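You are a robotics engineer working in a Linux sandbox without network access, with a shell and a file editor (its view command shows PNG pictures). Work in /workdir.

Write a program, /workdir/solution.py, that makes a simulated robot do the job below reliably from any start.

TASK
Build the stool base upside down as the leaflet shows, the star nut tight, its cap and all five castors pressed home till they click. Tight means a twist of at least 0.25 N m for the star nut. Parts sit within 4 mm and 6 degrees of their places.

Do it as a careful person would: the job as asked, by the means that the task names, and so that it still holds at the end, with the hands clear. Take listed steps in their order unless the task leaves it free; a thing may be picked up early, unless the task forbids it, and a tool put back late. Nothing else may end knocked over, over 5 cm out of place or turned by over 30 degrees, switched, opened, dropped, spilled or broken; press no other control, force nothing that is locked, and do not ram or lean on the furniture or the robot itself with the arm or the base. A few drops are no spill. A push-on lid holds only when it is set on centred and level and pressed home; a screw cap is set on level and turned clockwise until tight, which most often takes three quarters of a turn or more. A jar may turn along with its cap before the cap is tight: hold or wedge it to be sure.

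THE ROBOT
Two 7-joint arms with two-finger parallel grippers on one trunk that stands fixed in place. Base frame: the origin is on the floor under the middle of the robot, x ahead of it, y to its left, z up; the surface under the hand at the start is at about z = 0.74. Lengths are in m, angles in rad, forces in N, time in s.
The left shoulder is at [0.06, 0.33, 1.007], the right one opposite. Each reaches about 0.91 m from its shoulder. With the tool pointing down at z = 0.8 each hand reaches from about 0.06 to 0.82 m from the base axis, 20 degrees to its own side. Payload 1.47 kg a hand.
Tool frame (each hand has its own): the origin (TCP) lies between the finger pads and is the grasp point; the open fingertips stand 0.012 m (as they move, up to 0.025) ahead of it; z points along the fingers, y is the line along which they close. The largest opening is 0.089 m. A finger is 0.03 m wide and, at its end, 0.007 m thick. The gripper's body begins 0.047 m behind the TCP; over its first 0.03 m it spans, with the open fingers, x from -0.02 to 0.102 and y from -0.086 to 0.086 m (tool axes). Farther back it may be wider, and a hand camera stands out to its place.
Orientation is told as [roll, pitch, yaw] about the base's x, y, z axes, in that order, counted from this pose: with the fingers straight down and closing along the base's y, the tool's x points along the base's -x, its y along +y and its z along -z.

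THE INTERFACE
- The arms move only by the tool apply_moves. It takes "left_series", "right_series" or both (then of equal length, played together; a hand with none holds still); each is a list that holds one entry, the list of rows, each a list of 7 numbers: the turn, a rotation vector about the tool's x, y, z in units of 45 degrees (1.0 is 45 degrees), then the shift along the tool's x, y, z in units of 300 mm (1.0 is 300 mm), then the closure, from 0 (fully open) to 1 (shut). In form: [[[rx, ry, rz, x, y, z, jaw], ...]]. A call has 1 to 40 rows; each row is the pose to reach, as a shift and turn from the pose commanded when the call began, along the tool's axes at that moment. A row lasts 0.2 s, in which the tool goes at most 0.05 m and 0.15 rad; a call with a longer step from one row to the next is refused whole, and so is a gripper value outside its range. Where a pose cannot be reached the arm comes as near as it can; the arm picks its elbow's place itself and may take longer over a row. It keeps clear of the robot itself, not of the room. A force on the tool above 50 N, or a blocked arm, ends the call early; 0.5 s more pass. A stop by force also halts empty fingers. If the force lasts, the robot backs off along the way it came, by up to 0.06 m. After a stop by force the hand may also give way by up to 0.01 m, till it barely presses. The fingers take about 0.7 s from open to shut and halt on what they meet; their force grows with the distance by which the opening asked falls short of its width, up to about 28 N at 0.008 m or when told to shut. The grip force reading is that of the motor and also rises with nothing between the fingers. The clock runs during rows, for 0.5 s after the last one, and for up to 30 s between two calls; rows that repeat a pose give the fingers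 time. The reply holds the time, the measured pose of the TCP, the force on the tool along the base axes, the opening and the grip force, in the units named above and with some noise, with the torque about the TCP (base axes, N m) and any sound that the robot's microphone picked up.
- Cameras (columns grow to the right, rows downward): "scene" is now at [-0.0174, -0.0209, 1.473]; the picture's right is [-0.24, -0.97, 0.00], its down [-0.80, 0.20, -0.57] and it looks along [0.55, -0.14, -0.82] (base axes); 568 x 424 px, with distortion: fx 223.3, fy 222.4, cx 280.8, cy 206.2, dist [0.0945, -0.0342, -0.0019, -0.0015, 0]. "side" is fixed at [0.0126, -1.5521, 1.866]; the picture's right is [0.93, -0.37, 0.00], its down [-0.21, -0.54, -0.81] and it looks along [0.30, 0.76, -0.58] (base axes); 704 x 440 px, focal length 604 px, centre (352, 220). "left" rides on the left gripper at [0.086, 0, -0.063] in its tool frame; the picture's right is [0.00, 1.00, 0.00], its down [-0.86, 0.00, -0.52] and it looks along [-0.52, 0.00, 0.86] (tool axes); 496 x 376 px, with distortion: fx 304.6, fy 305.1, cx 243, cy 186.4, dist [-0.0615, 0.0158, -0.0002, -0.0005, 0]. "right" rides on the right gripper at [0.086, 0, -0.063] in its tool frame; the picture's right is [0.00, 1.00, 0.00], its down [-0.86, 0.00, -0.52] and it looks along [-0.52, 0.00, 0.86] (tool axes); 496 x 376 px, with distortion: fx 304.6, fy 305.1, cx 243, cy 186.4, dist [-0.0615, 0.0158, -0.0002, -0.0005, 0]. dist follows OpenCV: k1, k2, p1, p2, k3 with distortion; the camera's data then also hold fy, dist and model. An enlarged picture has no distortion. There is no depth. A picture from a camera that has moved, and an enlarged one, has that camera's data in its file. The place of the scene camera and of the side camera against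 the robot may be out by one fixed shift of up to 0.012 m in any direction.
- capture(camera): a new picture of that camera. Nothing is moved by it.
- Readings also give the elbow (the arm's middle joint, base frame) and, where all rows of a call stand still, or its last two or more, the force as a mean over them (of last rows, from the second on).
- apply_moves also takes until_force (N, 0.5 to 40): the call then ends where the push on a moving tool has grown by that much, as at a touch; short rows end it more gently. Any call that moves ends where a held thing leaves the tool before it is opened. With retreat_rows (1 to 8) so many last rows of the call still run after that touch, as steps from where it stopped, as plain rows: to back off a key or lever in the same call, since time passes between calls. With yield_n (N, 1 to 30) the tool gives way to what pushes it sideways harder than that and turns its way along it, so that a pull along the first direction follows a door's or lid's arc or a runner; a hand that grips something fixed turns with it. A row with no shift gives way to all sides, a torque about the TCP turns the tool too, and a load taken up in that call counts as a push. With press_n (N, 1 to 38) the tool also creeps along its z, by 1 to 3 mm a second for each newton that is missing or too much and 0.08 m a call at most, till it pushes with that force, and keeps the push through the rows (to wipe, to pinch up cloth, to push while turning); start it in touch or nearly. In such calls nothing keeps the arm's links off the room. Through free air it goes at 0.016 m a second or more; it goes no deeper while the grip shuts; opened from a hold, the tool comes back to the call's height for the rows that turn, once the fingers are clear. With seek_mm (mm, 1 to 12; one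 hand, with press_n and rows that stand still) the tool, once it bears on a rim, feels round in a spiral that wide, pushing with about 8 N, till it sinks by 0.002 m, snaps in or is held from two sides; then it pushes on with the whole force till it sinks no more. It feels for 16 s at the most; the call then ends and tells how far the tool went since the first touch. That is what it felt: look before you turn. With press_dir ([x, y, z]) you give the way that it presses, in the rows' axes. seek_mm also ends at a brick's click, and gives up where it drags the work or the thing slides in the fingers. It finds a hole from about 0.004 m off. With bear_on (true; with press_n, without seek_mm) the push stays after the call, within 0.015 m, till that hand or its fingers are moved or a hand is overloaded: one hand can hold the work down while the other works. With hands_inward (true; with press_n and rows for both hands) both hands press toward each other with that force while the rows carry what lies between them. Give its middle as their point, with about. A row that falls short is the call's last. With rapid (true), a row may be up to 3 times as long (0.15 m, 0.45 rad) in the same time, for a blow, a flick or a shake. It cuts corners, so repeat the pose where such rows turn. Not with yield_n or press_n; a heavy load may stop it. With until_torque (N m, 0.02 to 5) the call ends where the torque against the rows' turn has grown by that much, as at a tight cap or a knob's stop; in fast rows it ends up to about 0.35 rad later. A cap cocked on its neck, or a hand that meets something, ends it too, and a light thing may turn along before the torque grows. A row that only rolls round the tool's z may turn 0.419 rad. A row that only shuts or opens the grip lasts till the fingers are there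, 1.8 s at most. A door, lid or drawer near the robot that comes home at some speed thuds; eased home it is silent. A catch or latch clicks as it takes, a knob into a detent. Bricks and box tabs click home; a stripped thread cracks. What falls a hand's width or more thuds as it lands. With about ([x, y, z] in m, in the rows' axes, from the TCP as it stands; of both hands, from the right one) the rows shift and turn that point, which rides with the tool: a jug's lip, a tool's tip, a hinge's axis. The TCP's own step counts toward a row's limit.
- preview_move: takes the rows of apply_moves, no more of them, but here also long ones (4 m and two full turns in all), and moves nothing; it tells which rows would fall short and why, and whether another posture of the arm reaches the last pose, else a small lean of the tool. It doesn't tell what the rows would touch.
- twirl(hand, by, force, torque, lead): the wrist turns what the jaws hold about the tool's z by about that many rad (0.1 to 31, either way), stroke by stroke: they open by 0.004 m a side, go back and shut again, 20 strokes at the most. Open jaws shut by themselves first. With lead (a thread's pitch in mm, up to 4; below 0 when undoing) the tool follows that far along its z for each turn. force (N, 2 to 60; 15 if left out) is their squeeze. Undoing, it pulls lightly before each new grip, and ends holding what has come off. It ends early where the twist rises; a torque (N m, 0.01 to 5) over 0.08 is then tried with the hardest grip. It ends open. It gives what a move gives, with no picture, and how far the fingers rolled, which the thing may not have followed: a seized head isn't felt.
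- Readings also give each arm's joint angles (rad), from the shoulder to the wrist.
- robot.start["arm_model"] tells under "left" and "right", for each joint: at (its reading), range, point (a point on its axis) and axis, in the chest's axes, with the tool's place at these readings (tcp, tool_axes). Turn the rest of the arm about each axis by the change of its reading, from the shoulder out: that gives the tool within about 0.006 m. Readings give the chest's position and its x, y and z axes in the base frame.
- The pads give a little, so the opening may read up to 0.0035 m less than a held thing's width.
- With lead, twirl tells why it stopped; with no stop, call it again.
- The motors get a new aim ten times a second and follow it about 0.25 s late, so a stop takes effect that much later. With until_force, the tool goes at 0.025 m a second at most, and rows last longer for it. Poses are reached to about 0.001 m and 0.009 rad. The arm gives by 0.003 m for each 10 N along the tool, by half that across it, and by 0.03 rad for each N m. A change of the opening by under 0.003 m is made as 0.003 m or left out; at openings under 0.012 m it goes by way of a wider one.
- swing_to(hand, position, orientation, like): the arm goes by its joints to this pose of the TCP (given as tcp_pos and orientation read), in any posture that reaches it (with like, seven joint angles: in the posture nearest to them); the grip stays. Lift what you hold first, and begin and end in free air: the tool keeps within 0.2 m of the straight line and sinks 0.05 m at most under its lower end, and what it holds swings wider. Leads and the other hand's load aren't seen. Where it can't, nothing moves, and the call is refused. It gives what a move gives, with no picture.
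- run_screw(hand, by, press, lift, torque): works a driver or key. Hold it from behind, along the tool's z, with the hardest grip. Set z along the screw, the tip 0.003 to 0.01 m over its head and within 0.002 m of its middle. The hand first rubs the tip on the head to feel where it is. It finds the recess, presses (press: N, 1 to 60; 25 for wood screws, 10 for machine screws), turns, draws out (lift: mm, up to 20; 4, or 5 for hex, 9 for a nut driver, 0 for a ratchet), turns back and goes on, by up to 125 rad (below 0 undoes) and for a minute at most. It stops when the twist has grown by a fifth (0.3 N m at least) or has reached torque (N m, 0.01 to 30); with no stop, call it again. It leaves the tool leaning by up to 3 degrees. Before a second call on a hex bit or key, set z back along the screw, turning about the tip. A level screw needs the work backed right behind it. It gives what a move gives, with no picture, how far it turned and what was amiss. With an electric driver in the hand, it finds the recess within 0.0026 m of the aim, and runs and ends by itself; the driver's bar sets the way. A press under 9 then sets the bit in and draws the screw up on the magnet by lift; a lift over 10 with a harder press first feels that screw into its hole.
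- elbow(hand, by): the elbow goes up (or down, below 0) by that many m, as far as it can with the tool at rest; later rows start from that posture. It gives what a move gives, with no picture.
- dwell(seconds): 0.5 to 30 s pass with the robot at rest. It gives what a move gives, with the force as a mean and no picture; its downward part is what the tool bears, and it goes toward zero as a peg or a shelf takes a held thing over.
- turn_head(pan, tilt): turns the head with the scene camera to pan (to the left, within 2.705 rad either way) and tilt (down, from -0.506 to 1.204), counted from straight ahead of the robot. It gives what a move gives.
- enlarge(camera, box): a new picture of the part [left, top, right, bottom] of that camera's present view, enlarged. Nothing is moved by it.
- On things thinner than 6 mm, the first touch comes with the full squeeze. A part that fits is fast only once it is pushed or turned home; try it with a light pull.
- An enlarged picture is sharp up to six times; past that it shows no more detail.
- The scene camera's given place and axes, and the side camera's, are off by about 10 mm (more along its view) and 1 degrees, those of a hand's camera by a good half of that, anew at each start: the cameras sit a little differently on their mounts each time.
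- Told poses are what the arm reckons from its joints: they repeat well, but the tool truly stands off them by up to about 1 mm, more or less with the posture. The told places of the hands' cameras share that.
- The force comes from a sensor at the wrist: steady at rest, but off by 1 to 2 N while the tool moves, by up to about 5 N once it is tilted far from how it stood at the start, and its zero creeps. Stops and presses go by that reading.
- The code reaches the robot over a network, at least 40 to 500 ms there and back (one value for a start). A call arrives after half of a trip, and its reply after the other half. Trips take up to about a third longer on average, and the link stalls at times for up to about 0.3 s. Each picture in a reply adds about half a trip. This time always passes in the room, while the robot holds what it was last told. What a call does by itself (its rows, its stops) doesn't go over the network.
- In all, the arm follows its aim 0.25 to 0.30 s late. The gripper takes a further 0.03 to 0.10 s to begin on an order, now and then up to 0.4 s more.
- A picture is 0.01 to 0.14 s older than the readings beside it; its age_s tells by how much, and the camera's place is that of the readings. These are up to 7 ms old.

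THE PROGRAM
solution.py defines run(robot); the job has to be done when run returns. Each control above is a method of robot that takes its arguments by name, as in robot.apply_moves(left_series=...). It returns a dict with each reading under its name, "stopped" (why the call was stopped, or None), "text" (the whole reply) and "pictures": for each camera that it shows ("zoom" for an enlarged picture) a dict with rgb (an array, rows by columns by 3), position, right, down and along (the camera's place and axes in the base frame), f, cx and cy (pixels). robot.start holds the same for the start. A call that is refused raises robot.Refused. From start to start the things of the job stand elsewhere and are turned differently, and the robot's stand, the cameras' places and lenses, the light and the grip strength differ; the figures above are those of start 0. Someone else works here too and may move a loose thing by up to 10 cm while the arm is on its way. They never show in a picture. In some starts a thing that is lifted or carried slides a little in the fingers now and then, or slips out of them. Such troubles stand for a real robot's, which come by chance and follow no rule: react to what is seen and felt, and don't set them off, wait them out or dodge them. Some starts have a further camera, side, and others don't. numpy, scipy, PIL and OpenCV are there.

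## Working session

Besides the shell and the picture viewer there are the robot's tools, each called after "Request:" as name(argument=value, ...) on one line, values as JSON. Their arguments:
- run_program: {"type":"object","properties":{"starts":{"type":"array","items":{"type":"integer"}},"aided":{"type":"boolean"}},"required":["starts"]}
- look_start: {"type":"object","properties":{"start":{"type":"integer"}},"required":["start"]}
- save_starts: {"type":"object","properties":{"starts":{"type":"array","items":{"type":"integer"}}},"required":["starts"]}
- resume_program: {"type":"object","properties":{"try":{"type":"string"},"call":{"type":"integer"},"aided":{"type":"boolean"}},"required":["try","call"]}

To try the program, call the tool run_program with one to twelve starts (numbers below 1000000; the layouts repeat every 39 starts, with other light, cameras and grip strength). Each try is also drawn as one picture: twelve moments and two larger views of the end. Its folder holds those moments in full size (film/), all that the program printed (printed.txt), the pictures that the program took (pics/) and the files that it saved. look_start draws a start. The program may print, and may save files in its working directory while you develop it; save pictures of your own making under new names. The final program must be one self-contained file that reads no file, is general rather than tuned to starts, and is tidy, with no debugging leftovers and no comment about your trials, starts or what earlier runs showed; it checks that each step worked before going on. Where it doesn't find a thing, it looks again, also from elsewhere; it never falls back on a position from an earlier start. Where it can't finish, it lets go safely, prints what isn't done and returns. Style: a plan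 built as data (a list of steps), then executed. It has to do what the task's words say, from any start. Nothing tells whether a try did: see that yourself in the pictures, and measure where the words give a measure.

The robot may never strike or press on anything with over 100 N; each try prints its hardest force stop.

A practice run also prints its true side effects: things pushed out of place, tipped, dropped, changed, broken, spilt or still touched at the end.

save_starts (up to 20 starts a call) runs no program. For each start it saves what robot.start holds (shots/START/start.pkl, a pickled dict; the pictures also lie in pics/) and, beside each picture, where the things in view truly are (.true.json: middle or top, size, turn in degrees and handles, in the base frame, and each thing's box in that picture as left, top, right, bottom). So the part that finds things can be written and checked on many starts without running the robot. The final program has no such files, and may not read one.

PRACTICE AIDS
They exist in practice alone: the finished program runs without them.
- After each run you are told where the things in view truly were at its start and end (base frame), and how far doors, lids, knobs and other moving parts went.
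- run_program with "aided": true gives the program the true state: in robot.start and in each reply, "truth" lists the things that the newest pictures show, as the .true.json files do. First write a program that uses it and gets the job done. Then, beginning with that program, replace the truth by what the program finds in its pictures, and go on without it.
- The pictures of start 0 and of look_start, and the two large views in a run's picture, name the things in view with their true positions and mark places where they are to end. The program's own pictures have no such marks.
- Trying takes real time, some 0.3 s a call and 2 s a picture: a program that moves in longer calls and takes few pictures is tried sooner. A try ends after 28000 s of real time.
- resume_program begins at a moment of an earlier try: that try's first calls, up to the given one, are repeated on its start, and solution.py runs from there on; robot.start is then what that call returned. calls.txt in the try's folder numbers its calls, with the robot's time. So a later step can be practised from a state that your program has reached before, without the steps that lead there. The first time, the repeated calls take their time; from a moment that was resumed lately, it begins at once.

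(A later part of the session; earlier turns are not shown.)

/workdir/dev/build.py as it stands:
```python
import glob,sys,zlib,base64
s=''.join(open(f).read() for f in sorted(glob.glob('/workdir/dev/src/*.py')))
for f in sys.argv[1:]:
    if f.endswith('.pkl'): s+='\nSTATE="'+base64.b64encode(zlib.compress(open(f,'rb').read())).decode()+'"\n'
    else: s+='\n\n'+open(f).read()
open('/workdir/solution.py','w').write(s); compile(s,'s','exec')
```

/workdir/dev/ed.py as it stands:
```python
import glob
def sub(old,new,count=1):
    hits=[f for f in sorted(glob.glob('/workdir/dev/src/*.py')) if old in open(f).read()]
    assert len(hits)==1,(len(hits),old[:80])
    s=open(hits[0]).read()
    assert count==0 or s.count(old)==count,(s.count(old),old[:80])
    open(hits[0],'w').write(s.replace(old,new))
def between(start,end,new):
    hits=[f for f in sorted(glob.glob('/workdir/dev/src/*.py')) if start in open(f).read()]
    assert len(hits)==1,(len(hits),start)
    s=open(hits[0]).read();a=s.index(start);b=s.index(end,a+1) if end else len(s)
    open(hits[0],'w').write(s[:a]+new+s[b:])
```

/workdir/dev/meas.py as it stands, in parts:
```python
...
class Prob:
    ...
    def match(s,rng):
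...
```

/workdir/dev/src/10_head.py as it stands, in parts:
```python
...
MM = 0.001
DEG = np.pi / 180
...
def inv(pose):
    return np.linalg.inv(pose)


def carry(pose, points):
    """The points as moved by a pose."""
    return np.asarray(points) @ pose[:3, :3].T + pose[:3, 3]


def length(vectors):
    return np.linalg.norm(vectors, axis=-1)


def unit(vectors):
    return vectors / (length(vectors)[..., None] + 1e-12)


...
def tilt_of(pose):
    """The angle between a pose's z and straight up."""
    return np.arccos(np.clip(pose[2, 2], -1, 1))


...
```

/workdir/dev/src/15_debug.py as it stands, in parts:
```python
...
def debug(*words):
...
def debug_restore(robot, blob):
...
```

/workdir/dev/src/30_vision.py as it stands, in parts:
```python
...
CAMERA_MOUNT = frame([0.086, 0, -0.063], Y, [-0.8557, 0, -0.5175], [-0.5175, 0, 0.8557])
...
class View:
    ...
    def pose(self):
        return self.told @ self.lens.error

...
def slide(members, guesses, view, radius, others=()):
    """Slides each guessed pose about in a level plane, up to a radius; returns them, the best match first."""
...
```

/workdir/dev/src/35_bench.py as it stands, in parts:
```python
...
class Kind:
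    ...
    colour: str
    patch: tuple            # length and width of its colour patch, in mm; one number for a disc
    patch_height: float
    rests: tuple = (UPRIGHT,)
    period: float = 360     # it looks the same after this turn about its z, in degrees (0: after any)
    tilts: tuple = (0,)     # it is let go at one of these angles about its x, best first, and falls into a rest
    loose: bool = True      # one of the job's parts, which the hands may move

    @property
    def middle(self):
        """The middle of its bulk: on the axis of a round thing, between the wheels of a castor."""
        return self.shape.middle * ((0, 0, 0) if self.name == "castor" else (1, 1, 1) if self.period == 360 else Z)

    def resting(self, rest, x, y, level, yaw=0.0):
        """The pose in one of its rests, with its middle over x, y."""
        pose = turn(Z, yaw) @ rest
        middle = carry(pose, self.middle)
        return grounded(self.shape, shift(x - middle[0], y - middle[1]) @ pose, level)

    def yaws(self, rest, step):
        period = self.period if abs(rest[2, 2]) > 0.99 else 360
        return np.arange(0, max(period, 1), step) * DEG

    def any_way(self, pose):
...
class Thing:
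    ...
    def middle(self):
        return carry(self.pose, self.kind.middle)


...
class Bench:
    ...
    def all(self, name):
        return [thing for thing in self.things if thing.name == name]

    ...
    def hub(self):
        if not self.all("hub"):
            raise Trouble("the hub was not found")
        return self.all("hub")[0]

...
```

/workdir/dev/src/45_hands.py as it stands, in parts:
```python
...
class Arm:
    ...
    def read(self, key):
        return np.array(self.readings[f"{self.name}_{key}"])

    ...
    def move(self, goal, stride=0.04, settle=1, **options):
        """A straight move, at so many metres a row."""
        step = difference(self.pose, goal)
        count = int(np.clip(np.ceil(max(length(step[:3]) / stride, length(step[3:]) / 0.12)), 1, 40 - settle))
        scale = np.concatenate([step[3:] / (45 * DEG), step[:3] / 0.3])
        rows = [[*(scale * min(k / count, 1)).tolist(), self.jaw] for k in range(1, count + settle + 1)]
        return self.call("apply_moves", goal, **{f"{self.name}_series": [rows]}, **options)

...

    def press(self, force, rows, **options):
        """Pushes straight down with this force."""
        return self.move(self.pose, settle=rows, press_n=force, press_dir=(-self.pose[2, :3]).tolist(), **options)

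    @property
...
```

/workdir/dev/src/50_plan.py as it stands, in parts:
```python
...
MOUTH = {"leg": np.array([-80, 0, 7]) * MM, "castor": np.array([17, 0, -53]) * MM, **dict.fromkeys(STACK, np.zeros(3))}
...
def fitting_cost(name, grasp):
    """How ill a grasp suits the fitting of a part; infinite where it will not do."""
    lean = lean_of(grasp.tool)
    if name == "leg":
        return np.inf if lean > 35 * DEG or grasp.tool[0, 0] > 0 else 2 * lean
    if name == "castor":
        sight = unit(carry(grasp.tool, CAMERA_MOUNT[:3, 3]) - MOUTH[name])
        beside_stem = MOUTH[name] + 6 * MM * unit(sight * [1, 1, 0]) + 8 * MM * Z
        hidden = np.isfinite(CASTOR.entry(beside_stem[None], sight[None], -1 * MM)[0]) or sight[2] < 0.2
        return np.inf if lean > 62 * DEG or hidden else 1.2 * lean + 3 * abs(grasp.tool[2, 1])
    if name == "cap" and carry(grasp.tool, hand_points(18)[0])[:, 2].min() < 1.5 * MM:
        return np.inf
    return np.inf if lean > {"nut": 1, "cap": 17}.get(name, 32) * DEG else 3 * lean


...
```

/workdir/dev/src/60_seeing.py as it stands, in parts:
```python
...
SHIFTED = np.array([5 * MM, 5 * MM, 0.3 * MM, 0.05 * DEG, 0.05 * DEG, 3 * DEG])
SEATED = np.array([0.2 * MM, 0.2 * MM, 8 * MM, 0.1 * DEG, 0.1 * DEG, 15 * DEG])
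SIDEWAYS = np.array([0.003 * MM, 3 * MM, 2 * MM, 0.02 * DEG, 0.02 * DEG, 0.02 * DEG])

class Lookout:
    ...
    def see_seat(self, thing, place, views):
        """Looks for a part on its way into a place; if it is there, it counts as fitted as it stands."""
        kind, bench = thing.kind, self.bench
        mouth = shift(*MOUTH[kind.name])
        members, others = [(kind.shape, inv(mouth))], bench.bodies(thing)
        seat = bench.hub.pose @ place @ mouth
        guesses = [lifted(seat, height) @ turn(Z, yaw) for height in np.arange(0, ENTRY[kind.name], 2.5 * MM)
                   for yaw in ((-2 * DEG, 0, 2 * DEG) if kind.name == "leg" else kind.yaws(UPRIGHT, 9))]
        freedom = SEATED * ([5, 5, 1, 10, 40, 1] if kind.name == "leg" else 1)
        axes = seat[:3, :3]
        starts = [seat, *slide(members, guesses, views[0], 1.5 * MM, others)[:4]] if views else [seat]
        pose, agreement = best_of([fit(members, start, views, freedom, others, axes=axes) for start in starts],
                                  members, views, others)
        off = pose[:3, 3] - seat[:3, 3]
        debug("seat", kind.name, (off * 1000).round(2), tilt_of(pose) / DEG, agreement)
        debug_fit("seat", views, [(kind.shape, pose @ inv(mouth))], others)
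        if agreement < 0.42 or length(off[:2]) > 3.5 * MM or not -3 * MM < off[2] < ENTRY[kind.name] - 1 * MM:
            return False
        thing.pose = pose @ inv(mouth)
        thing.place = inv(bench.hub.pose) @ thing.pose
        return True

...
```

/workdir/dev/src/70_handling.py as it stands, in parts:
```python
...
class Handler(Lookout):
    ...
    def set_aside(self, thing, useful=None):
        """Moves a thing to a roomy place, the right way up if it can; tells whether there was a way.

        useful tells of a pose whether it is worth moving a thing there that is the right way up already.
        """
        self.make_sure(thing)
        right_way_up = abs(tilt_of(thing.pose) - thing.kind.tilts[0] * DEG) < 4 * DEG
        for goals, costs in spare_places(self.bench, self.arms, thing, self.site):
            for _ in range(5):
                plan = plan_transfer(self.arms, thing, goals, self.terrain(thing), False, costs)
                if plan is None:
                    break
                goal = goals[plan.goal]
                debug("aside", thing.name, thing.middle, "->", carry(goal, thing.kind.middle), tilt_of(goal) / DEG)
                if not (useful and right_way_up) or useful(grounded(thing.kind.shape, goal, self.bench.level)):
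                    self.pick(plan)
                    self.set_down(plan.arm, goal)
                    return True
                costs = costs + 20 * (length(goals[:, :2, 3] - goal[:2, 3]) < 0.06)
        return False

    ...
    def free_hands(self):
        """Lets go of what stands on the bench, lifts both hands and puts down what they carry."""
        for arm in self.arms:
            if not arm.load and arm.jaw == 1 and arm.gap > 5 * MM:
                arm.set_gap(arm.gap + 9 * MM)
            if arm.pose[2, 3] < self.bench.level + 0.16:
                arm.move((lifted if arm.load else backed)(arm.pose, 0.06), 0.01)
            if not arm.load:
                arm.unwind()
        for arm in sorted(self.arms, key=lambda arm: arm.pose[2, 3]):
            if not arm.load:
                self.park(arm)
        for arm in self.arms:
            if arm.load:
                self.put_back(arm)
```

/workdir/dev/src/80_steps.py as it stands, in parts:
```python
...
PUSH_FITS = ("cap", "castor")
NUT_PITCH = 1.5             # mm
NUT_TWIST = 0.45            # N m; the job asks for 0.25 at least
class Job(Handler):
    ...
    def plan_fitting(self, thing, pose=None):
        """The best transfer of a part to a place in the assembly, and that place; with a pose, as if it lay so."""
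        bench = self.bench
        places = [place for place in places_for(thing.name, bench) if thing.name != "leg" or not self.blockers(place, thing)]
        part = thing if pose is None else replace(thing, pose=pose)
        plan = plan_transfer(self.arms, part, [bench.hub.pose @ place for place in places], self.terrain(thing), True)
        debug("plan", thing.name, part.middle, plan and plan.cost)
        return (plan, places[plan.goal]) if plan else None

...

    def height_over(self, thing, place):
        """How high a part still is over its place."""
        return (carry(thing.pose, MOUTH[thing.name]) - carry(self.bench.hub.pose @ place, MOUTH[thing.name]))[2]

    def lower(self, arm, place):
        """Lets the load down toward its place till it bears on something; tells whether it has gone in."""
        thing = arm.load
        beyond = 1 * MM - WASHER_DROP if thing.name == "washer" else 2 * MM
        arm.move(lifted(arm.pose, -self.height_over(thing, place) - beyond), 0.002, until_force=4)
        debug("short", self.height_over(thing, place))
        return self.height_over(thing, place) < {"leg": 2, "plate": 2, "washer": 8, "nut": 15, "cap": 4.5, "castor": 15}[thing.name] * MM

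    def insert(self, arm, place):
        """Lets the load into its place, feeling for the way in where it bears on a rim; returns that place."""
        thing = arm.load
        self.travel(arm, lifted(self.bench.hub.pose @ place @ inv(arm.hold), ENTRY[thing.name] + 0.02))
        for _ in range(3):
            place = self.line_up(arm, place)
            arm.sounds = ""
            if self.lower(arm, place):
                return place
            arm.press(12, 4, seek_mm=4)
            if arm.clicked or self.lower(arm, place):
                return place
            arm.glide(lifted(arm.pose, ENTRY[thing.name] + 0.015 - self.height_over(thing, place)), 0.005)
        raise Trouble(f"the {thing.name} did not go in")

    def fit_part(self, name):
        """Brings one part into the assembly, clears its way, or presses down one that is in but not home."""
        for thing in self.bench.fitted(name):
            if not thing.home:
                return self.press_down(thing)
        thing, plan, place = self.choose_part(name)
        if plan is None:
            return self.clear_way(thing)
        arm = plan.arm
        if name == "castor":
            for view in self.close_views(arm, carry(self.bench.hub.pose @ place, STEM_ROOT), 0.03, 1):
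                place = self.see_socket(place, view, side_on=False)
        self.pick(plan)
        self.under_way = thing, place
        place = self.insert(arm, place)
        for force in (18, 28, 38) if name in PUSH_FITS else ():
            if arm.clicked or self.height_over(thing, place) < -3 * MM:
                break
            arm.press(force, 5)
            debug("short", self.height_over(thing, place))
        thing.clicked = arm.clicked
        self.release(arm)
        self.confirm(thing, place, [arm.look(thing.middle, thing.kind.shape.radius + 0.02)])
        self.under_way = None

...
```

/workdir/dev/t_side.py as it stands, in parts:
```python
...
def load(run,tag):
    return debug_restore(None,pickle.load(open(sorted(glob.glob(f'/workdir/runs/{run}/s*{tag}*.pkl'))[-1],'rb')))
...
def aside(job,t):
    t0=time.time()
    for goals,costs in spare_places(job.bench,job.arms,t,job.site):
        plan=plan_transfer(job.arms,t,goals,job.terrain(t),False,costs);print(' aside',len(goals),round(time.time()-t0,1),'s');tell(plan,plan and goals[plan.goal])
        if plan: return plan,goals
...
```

View /workdir/dev/m.png

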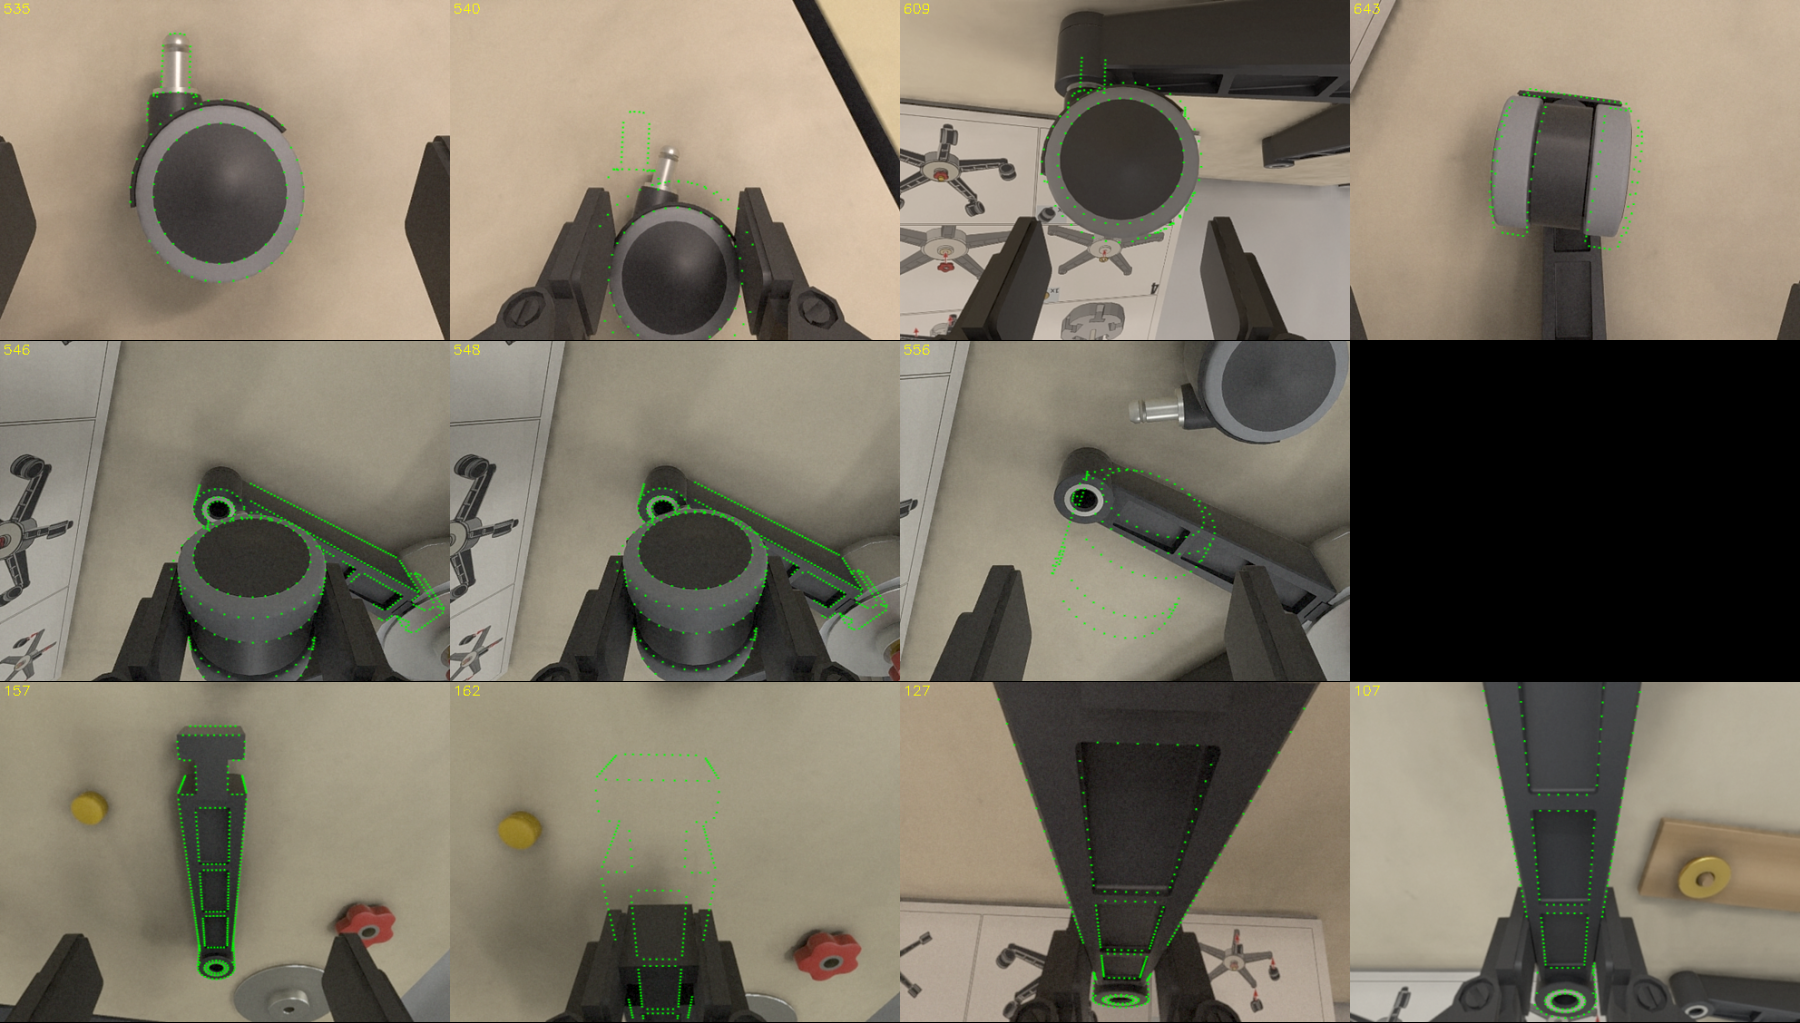

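```bash
cd /workdir/dev; cat > t.py <<'EOF'
import re,glob,numpy as np
np.set_printoptions(precision=1,suppress=True,linewidth=200)
for f in sorted(glob.glob('/workdir/runs/01[56]_*/log.txt')):
    L=open(f).read().split('\n');C=[(i,l) for i,l in enumerate(L) if re.match(r'\s+#\d+ t=',l)]
    def P(l):
        m=re.search(r'(\[[-\d., ]+\]) F (\[.*?\]) M (\[.*?\]) gap (\S+)',l);return np.array(eval(m[1]))*1000,np.array(eval(m[2])),float(m[4])
    for k,(i,l) in enumerate(C[:-2]):
        if re.search(r"press_n': (18|28|38),",l) and 'press_n' not in C[k+1][1]:
            a,b,c=P(C[k-1][1]),P(l),P(C[k+1][1])
            seat=next((x for x in L[i:i+14] if x.startswith('seat')),'')
            if b[2]>0.03: print(f[18:25],l.split()[0],re.search(r"press_n': (\d+)",l)[1],'d',b[0]-a[0],'F',b[1],'snap' if 'snap' in l or 'click' in l else '-','rel',c[0]-b[0],c[1],seat[12:])
EOF
python3 t.py | sed 's/  */ /g'
```

```text
start39 #293 28 d [ 0.1 -0.3 -0.6] F [-5.9 -4.9 26.7] snap rel [0. 0.1 0.1] [0.3 0. 0.2] [0.02 0.04 1.44] 0.06956 0.6076
start39 #438 28 d [-0.3 0.7 -1.4] F [-4.6 -4.6 25.8] snap rel [-0.1 -0.1 0.1] [-0.2 -0.1 -0.1] [0.01 1.1 2.16] 0.1384 0.6378
start39 #478 28 d [ 0.2 0.3 -1.1] F [-5.9 3.6 27.2] snap rel [ 0.9 -0.3 0. ] [0.3 0.1 0.7] [1.75 0.82 2.76] 0.1183 0.6385
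start39 #517 28 d [ 0.9 0.4 -1.7] F [-6.9 -2.1 26.4] snap rel [ 0.8 -0.3 0.2] [0. 0. 0.7] [1.53 1.15 1.46] 0.0716 0.5728
start39 #560 28 d [ 1. 0.7 -1.8] F [-8.7 -6.8 26.3] snap rel [-0.3 0.3 0. ] [-0.1 0. 0. ] [0.41 1.45 2.21] 0.1053 0.6517
start48 #280 28 d [ 0.9 1.2 -1.2] F [-3.6 -5.7 26.7] snap rel [ 0.1 -0.2 0.1] [-0.4 -0.4 0.2] [1.04 0.25 7.75] 0.08084 0.6306
start48 #432 18 d [ 0. 0. -1.9] F [-1.6 -3.2 17.5] snap rel [-0.6 -0.1 0.2] [ 0.2 -0.2 0. ] [-0.03 1.71 2.72] 0.1069 0.7661
start49 #415 18 d [ 0.1 0.2 -6.3] F [-3. -2.9 17.5] snap rel [-0.3 0.3 0.2] [ 1.1 1.8 -1.8] [ 0.03 -0.04 -0.9 ] 0.0212 0.6508
start49 #454 18 d [ 0.2 0.1 -1.8] F [-2.9 -3.1 16.1] snap rel [0. 0. 0.] [ 1. 1.5 -1.8] [0.24 1.74 0.97] 0.09134 0.631
start49 #490 18 d [ 0.5 0.8 -1.9] F [-1.5 -4.2 16.8] snap rel [-0.3 0.3 -9. ] [ 0.8 0.5 -1.8] [ 1.34 2.12 -0.03] 0.03758 0.557
start49 #611 28 d [ 0.6 0.5 -0.8] F [-10.8 -4.4 27.4] snap rel [0. 0. 0.1] [ 0.2 0.2 -0.2] [ 1.46 1.31 -0.05] 0.05225 0.5743
start49 #732 28 d [ 1.7 1.5 -1. ] F [ -8.2 -10.3 27.2] snap rel [-0.1 0. 0.1] [-0.9 0.1 0.1] [ 2.3 1.42 -0.24] 0.06536 0.5756
start56 #524 28 d [ 0.4 0.3 -0.7] F [-3.4 -5.3 26.8] snap rel [0.1 0.2 0.4] [ 0.1 -0.2 0.3] [-0.19 -0.72 -0.09] 0.02509 0.7419
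start56 #558 18 d [ 0.1 0. -1.9] F [-5.1 -2.9 15.9] snap rel [-0.1 0. 0. ] [-0.3 -0.1 0.7] [ 0.15 0.05 -0.58] 0.03753 0.7325
start57 #668 28 d [ 0. 0.4 -0.6] F [-4.2 -6. 27.5] snap rel [ -0.7 -1.1 -13.3] [-0.1 0.6 -1.7] [ 0.13 2.36 -0.13] 0.01711 0.7426
start57 #712 28 d [ 0.1 0.5 -1.1] F [-4.8 -2.4 26.8] snap rel [-0.9 -1.8 -9.3] [ 0.7 1. -0.3] [0.4 0.78 0.06] 0.02649 0.6723
start57 #818 28 d [ 0.2 0.2 -0.8] F [-9. -2.5 26.7] snap rel [ -1.4 -0.6 -13.2] [ 0. 1.3 -1.1] [ 2.29 -0.21 -0.1 ] 0.03492 0.72
start57 #932 28 d [ 2.2 0.7 -1.3] F [-8.3 -7.9 26.7] snap rel [ -2.1 -0.3 -15.4] [-1.8 0.2 8.5] [ 1.84 1.19 -0.07] 0.0536 0.7106
start64 #443 28 d [-0.2 0.1 -1.1] F [-3.6 -4.6 26.1] snap rel [-0.3 -0.8 -9. ] [0.7 0.1 0.5] [-1.12 0.99 -0.12] 0.04693 0.6612
start64 #479 28 d [-0.1 -0.2 -1.2] F [-6.9 -3.4 27.6] snap rel [-0.7 0.3 -9.6] [ 1. -0.5 1. ] [ 0.13 -0.18 -1.28] 0.01826 0.6998
start64 #513 28 d [ 1.4 0.5 -1.4] F [-5.5 -8.1 27.3] snap rel [ -2.1 -1. -16. ] [0.9 0.4 0.5] [2.1 0.33 0.03] 0.07244 0.7456
start64 #552 28 d [ 0.5 0.3 -1.1] F [-9.9 -3.1 27.2] snap rel [ 0.3 -0.5 -16.8] [ 0.2 -0.3 0.7] [0.5 0.76 0.13] 0.04176 0.78
start64 #595 28 d [ 1.5 0.5 -1.4] F [-9.3 -8.4 26.7] snap rel [ -1.2 0.6 -14.2] [-1. 0.2 10.1] [ 0.93 1.35 -0.11] 0.05231 0.7363
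start78 #442 18 d [ 0.2 0.6 -2. ] F [-3.5 -1. 16.9] snap rel [-0.3 0.3 0.1] [0.5 0.4 0.4] [0.72 1.12 0.1 ] 0.08378 0.6854
start78 #478 18 d [ 0.1 0. -1.6] F [-3.2 -2.9 16.6] snap rel [-0.8 -0.2 -7. ] [0.8 0.5 0.2] [ 0.05 0.14 -0.45] 0.07402 0.6084
start78 #516 28 d [ 0. 0.6 -0.9] F [-6.6 3.4 26.7] snap rel [ -1. -0.8 -13.4] [0.4 0.2 0. ] [2.14 0.7 1.17] 0.01066 0.7209
start78 #605 28 d [ 1.4 -1.1 -1.3] F [-10.2 9. 27.7] snap rel [ -1.1 0.6 -11.7] [-1.3 1.1 13. ] [-0.35 -2.15 0.71] 0.1504 0.4057
start78 #761 28 d [ 0.9 1.3 -1.5] F [-10.9 -6.2 26.6] snap rel [ -0.6 -2.9 -22.4] [ 2.1 -0.6 2.5] [0.52 1.71 0.17] 0.1194 0.7465
start89 #523 28 d [-0.3 0.1 -0.7] F [-7.7 -4.6 27. ] snap rel [ -1.3 0.5 -12.5] [ 0.1 -0.9 0.4] [ 1.99 -0.56 -0.3 ] 0.0372 0.7736
start89 #552 18 d [ 2. 0.8 -5.6] F [-4.6 -2.9 17.5] - rel [0.1 0. 0.3] [0.5 0.1 0.4] [0.93 2.9 0.87] 0.03788 0.2079
start89 #613 28 d [-0.1 0. -0.7] F [-5.2 -4.3 27.4] snap rel [-0.6 -0.8 -7.9] [ 0.6 -0.7 1.4] [-0.93 1.07 0.55] 0.08667 0.6976
start89 #647 28 d [ 1.4 0.8 -1.5] F [-7.2 -8. 25.9] snap rel [-0.4 -0.4 0.1] [ 0.1 -0.9 0.7] [1.67 1.02 0.53] 0.04044 0.6656
```

```bash
cd /workdir/dev; cat > e6.py <<'EOF'
from ed import *
sub('''        return np.inf if lean > 35 * DEG or grasp.tool[0, 0] > 0 else 2 * lean
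''','''        slot_off_view = np.arccos(unit(carry(inv(grasp.tool @ CAMERA_MOUNT), [-0.085, 0, 0]))[2]) - 26 * DEG
        unfit = lean > 35 * DEG or grasp.tool[0, 0] > 0 or slot_off_view > 15 * DEG
        return np.inf if unfit else 2 * lean + 5 * max(slot_off_view, 0)
''')
sub('''    @property
    def body(self):''','''    @property
    def lies_well(self):
        """Whether it lies in the rest from which it is fitted: a castor on its side, all else upright."""
        up = self.pose[2, :3]
        return (abs(up[1]) if self.name == "castor" else up[2]) > np.cos(6 * DEG)

    @property
    def body(self):''')
sub('''        right_way_up = abs(tilt_of(thing.pose) - thing.kind.tilts[0] * DEG) < 4 * DEG
''','')
sub('''if not (useful and right_way_up) or''','''if not (useful and thing.lies_well) or''')
sub('''        useful tells of a pose whether it is worth moving a thing there that is the right way up already.''',
    '''        useful tells of a pose whether a thing that lies well already is worth moving there.''')
sub('''        part = thing if pose is None else replace(thing, pose=pose)
''','''        part = thing if pose is None else replace(thing, pose=pose)
        if part.name == "castor" and not part.lies_well:    # only on its side does it show just where its stem is
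            return None
''')
sub('''    def press(self, force, rows, **options):
        """Pushes straight down with this force."""
        return self.move(self.pose, settle=rows, press_n=force, press_dir=(-self.pose[2, :3]).tolist(), **options)
''','''    def press(self, force, rows):
        """Pushes straight down with this force; the arm gives more along the tool than across it."""
        self.move(self.pose, settle=rows, press_n=force, press_dir=unit(-self.pose[2, :3] * [1, 1, 1.7]).tolist())

    def seek(self):
        """Feels round for a way down."""
        self.move(self.pose, settle=4, press_n=12, press_dir=(-self.pose[2, :3]).tolist(), seek_mm=4)
''')
sub('''            arm.press(12, 4, seek_mm=4)
''','''            arm.seek()
''')
sub('''        for force in (18, 28, 38) if name in PUSH_FITS else ():
            if arm.clicked or self.height_over(thing, place) < -3 * MM:
                break
            arm.press(force, 5)
            debug("short", self.height_over(thing, place))
        thing.clicked = arm.clicked
''','''        if name in PUSH_FITS:
            for force in (18, 28, 38):
                if not arm.clicked and self.height_over(thing, place) > -3 * MM:
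                    arm.press(force, 5)
                    debug("short", self.height_over(thing, place))
            arm.press(2, 5)
        thing.clicked = arm.clicked
''')
between('''        debug("short", self.height_over(thing, place))
        return self.height_over''','''    def insert(''','''        miss = self.miss_of(thing, place)
        debug("short", miss * 1000)
        return miss[2] < GONE_IN[thing.name] * MM and length(miss[:2]) < 4.5 * MM

''')
sub('''    def height_over(self, thing, place):
        """How high a part still is over its place."""
        return (carry(thing.pose, MOUTH[thing.name]) - carry(self.bench.hub.pose @ place, MOUTH[thing.name]))[2]
''','''    def miss_of(self, thing, place):
        """How far the mouth of a part is from where it is to be."""
        return carry(thing.pose, MOUTH[thing.name]) - carry(self.bench.hub.pose @ place, MOUTH[thing.name])

    def height_over(self, thing, place):
        return self.miss_of(thing, place)[2]
''')
sub('''NUT_PITCH = 1.5 ''','''GONE_IN = {"leg": 2, "plate": 2, "washer": 8, "nut": 15, "cap": 4.5, "castor": 15}      # mm over its place
NUT_PITCH = 1.5 ''')
sub('''        freedom = SEATED * ([5, 5, 1, 10, 40, 1] if kind.name == "leg" else 1)
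        axes = seat[:3, :3]
        starts = [seat, *slide(members, guesses, views[0], 1.5 * MM, others)[:4]] if views else [seat]
''','''        play = (2.5 if kind.name == "castor" else 1.0 if kind.name == "leg" or len(views) > 1 else 0.2) * MM
        freedom = np.array([play, play, 8 * MM, *np.multiply([1, 4, 15] if kind.name == "leg" else [0.1, 0.1, 15], DEG)])
        axes = seat[:3, :3]
        starts = [seat, *slide(members, guesses, views[0], 1.3 * MM + play, others)[:4]] if views else [seat]
''')
sub('''SEATED = np.array([0.2 * MM, 0.2 * MM, 8 * MM, 0.1 * DEG, 0.1 * DEG, 15 * DEG])
''','')
sub('''length(off[:2]) > 3.5 * MM or not -3 * MM''','''length(off[:2]) > 3 * MM + play or not -3 * MM - play''')
sub('''            if not arm.load and arm.jaw == 1 and arm.gap > 5 * MM:
''','''            if not arm.load and arm.jaw == 1:
''')
EOF
python3 e6.py; python3 build.py; cat > t.py <<'EOF'
from t_side import *
seen=set()
for run in sorted(glob.glob('/workdir/runs/01[56]_*')):
    fs=sorted(glob.glob(run+'/s*press_the_five*.pkl'))
    for f in fs:
        job=debug_restore(None,pickle.load(open(f,'rb')))
        for t in job.bench.all('castor'):
            key=(run,tuple(t.middle.round(2)))
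            if t.free and not t.lies_well and t.sure and key not in seen:
                seen.add(key);print(f[14:],t.middle,round(tilt_of(t.pose)/DEG));aside(job,t)
EOF
python3 t.py
```

```text
015_start50/s0255_press_the_five_c.pkl [ 0.516 -0.416  0.794] 40
 aside 323 8.5 s
   right cost 1.91 pick lean 30 slope 0.09 place lean 60 slope 0.0 tilt 90 at [0.496 0.246 0.77 ] tcp in thing [-6.413  5.225  6.413] w 51.0
015_start50/s0321_press_the_five_c.pkl [ 0.514 -0.419  0.794] 7
 aside 304 6.9 s
   right cost 2.07 pick lean 31 slope 0.12 place lean 60 slope 0.0 tilt 90 at [0.43  0.348 0.77 ] tcp in thing [0.    5.241 9.06 ] w 51.0
016_start89/s0491_press_the_five_c.pkl [ 0.514 -0.417  0.794] 33
 aside 321 7.1 s
   right cost 1.76 pick lean 30 slope 0.05 place lean 60 slope -0.0 tilt 90 at [0.498 0.314 0.77 ] tcp in thing [-4.514 -5.296  7.818] w 51.0
016_start89/s0763_press_the_five_c.pkl [ 0.584 -0.565  0.765] 49
 aside 336 6.3 s
   right cost 3.06 pick lean 35 slope -0.32 place lean 60 slope 0.0 tilt 90 at [ 0.556 -0.518  0.77 ] tcp in thing [  8.844 -18.296  15.319] w 51.0
016_start89/s0825_press_the_five_c.pkl [ 0.584 -0.564  0.765] 48
 aside 324 6.5 s
   right cost 3.55 pick lean 35 slope -0.31 place lean 59 slope 0.0 tilt 90 at [ 0.598 -0.502  0.77 ] tcp in thing [  7.277 -23.591  12.604] w 51.0
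```

```bash
cd /workdir/dev; python3 build.py
```

```text
(no output)
```

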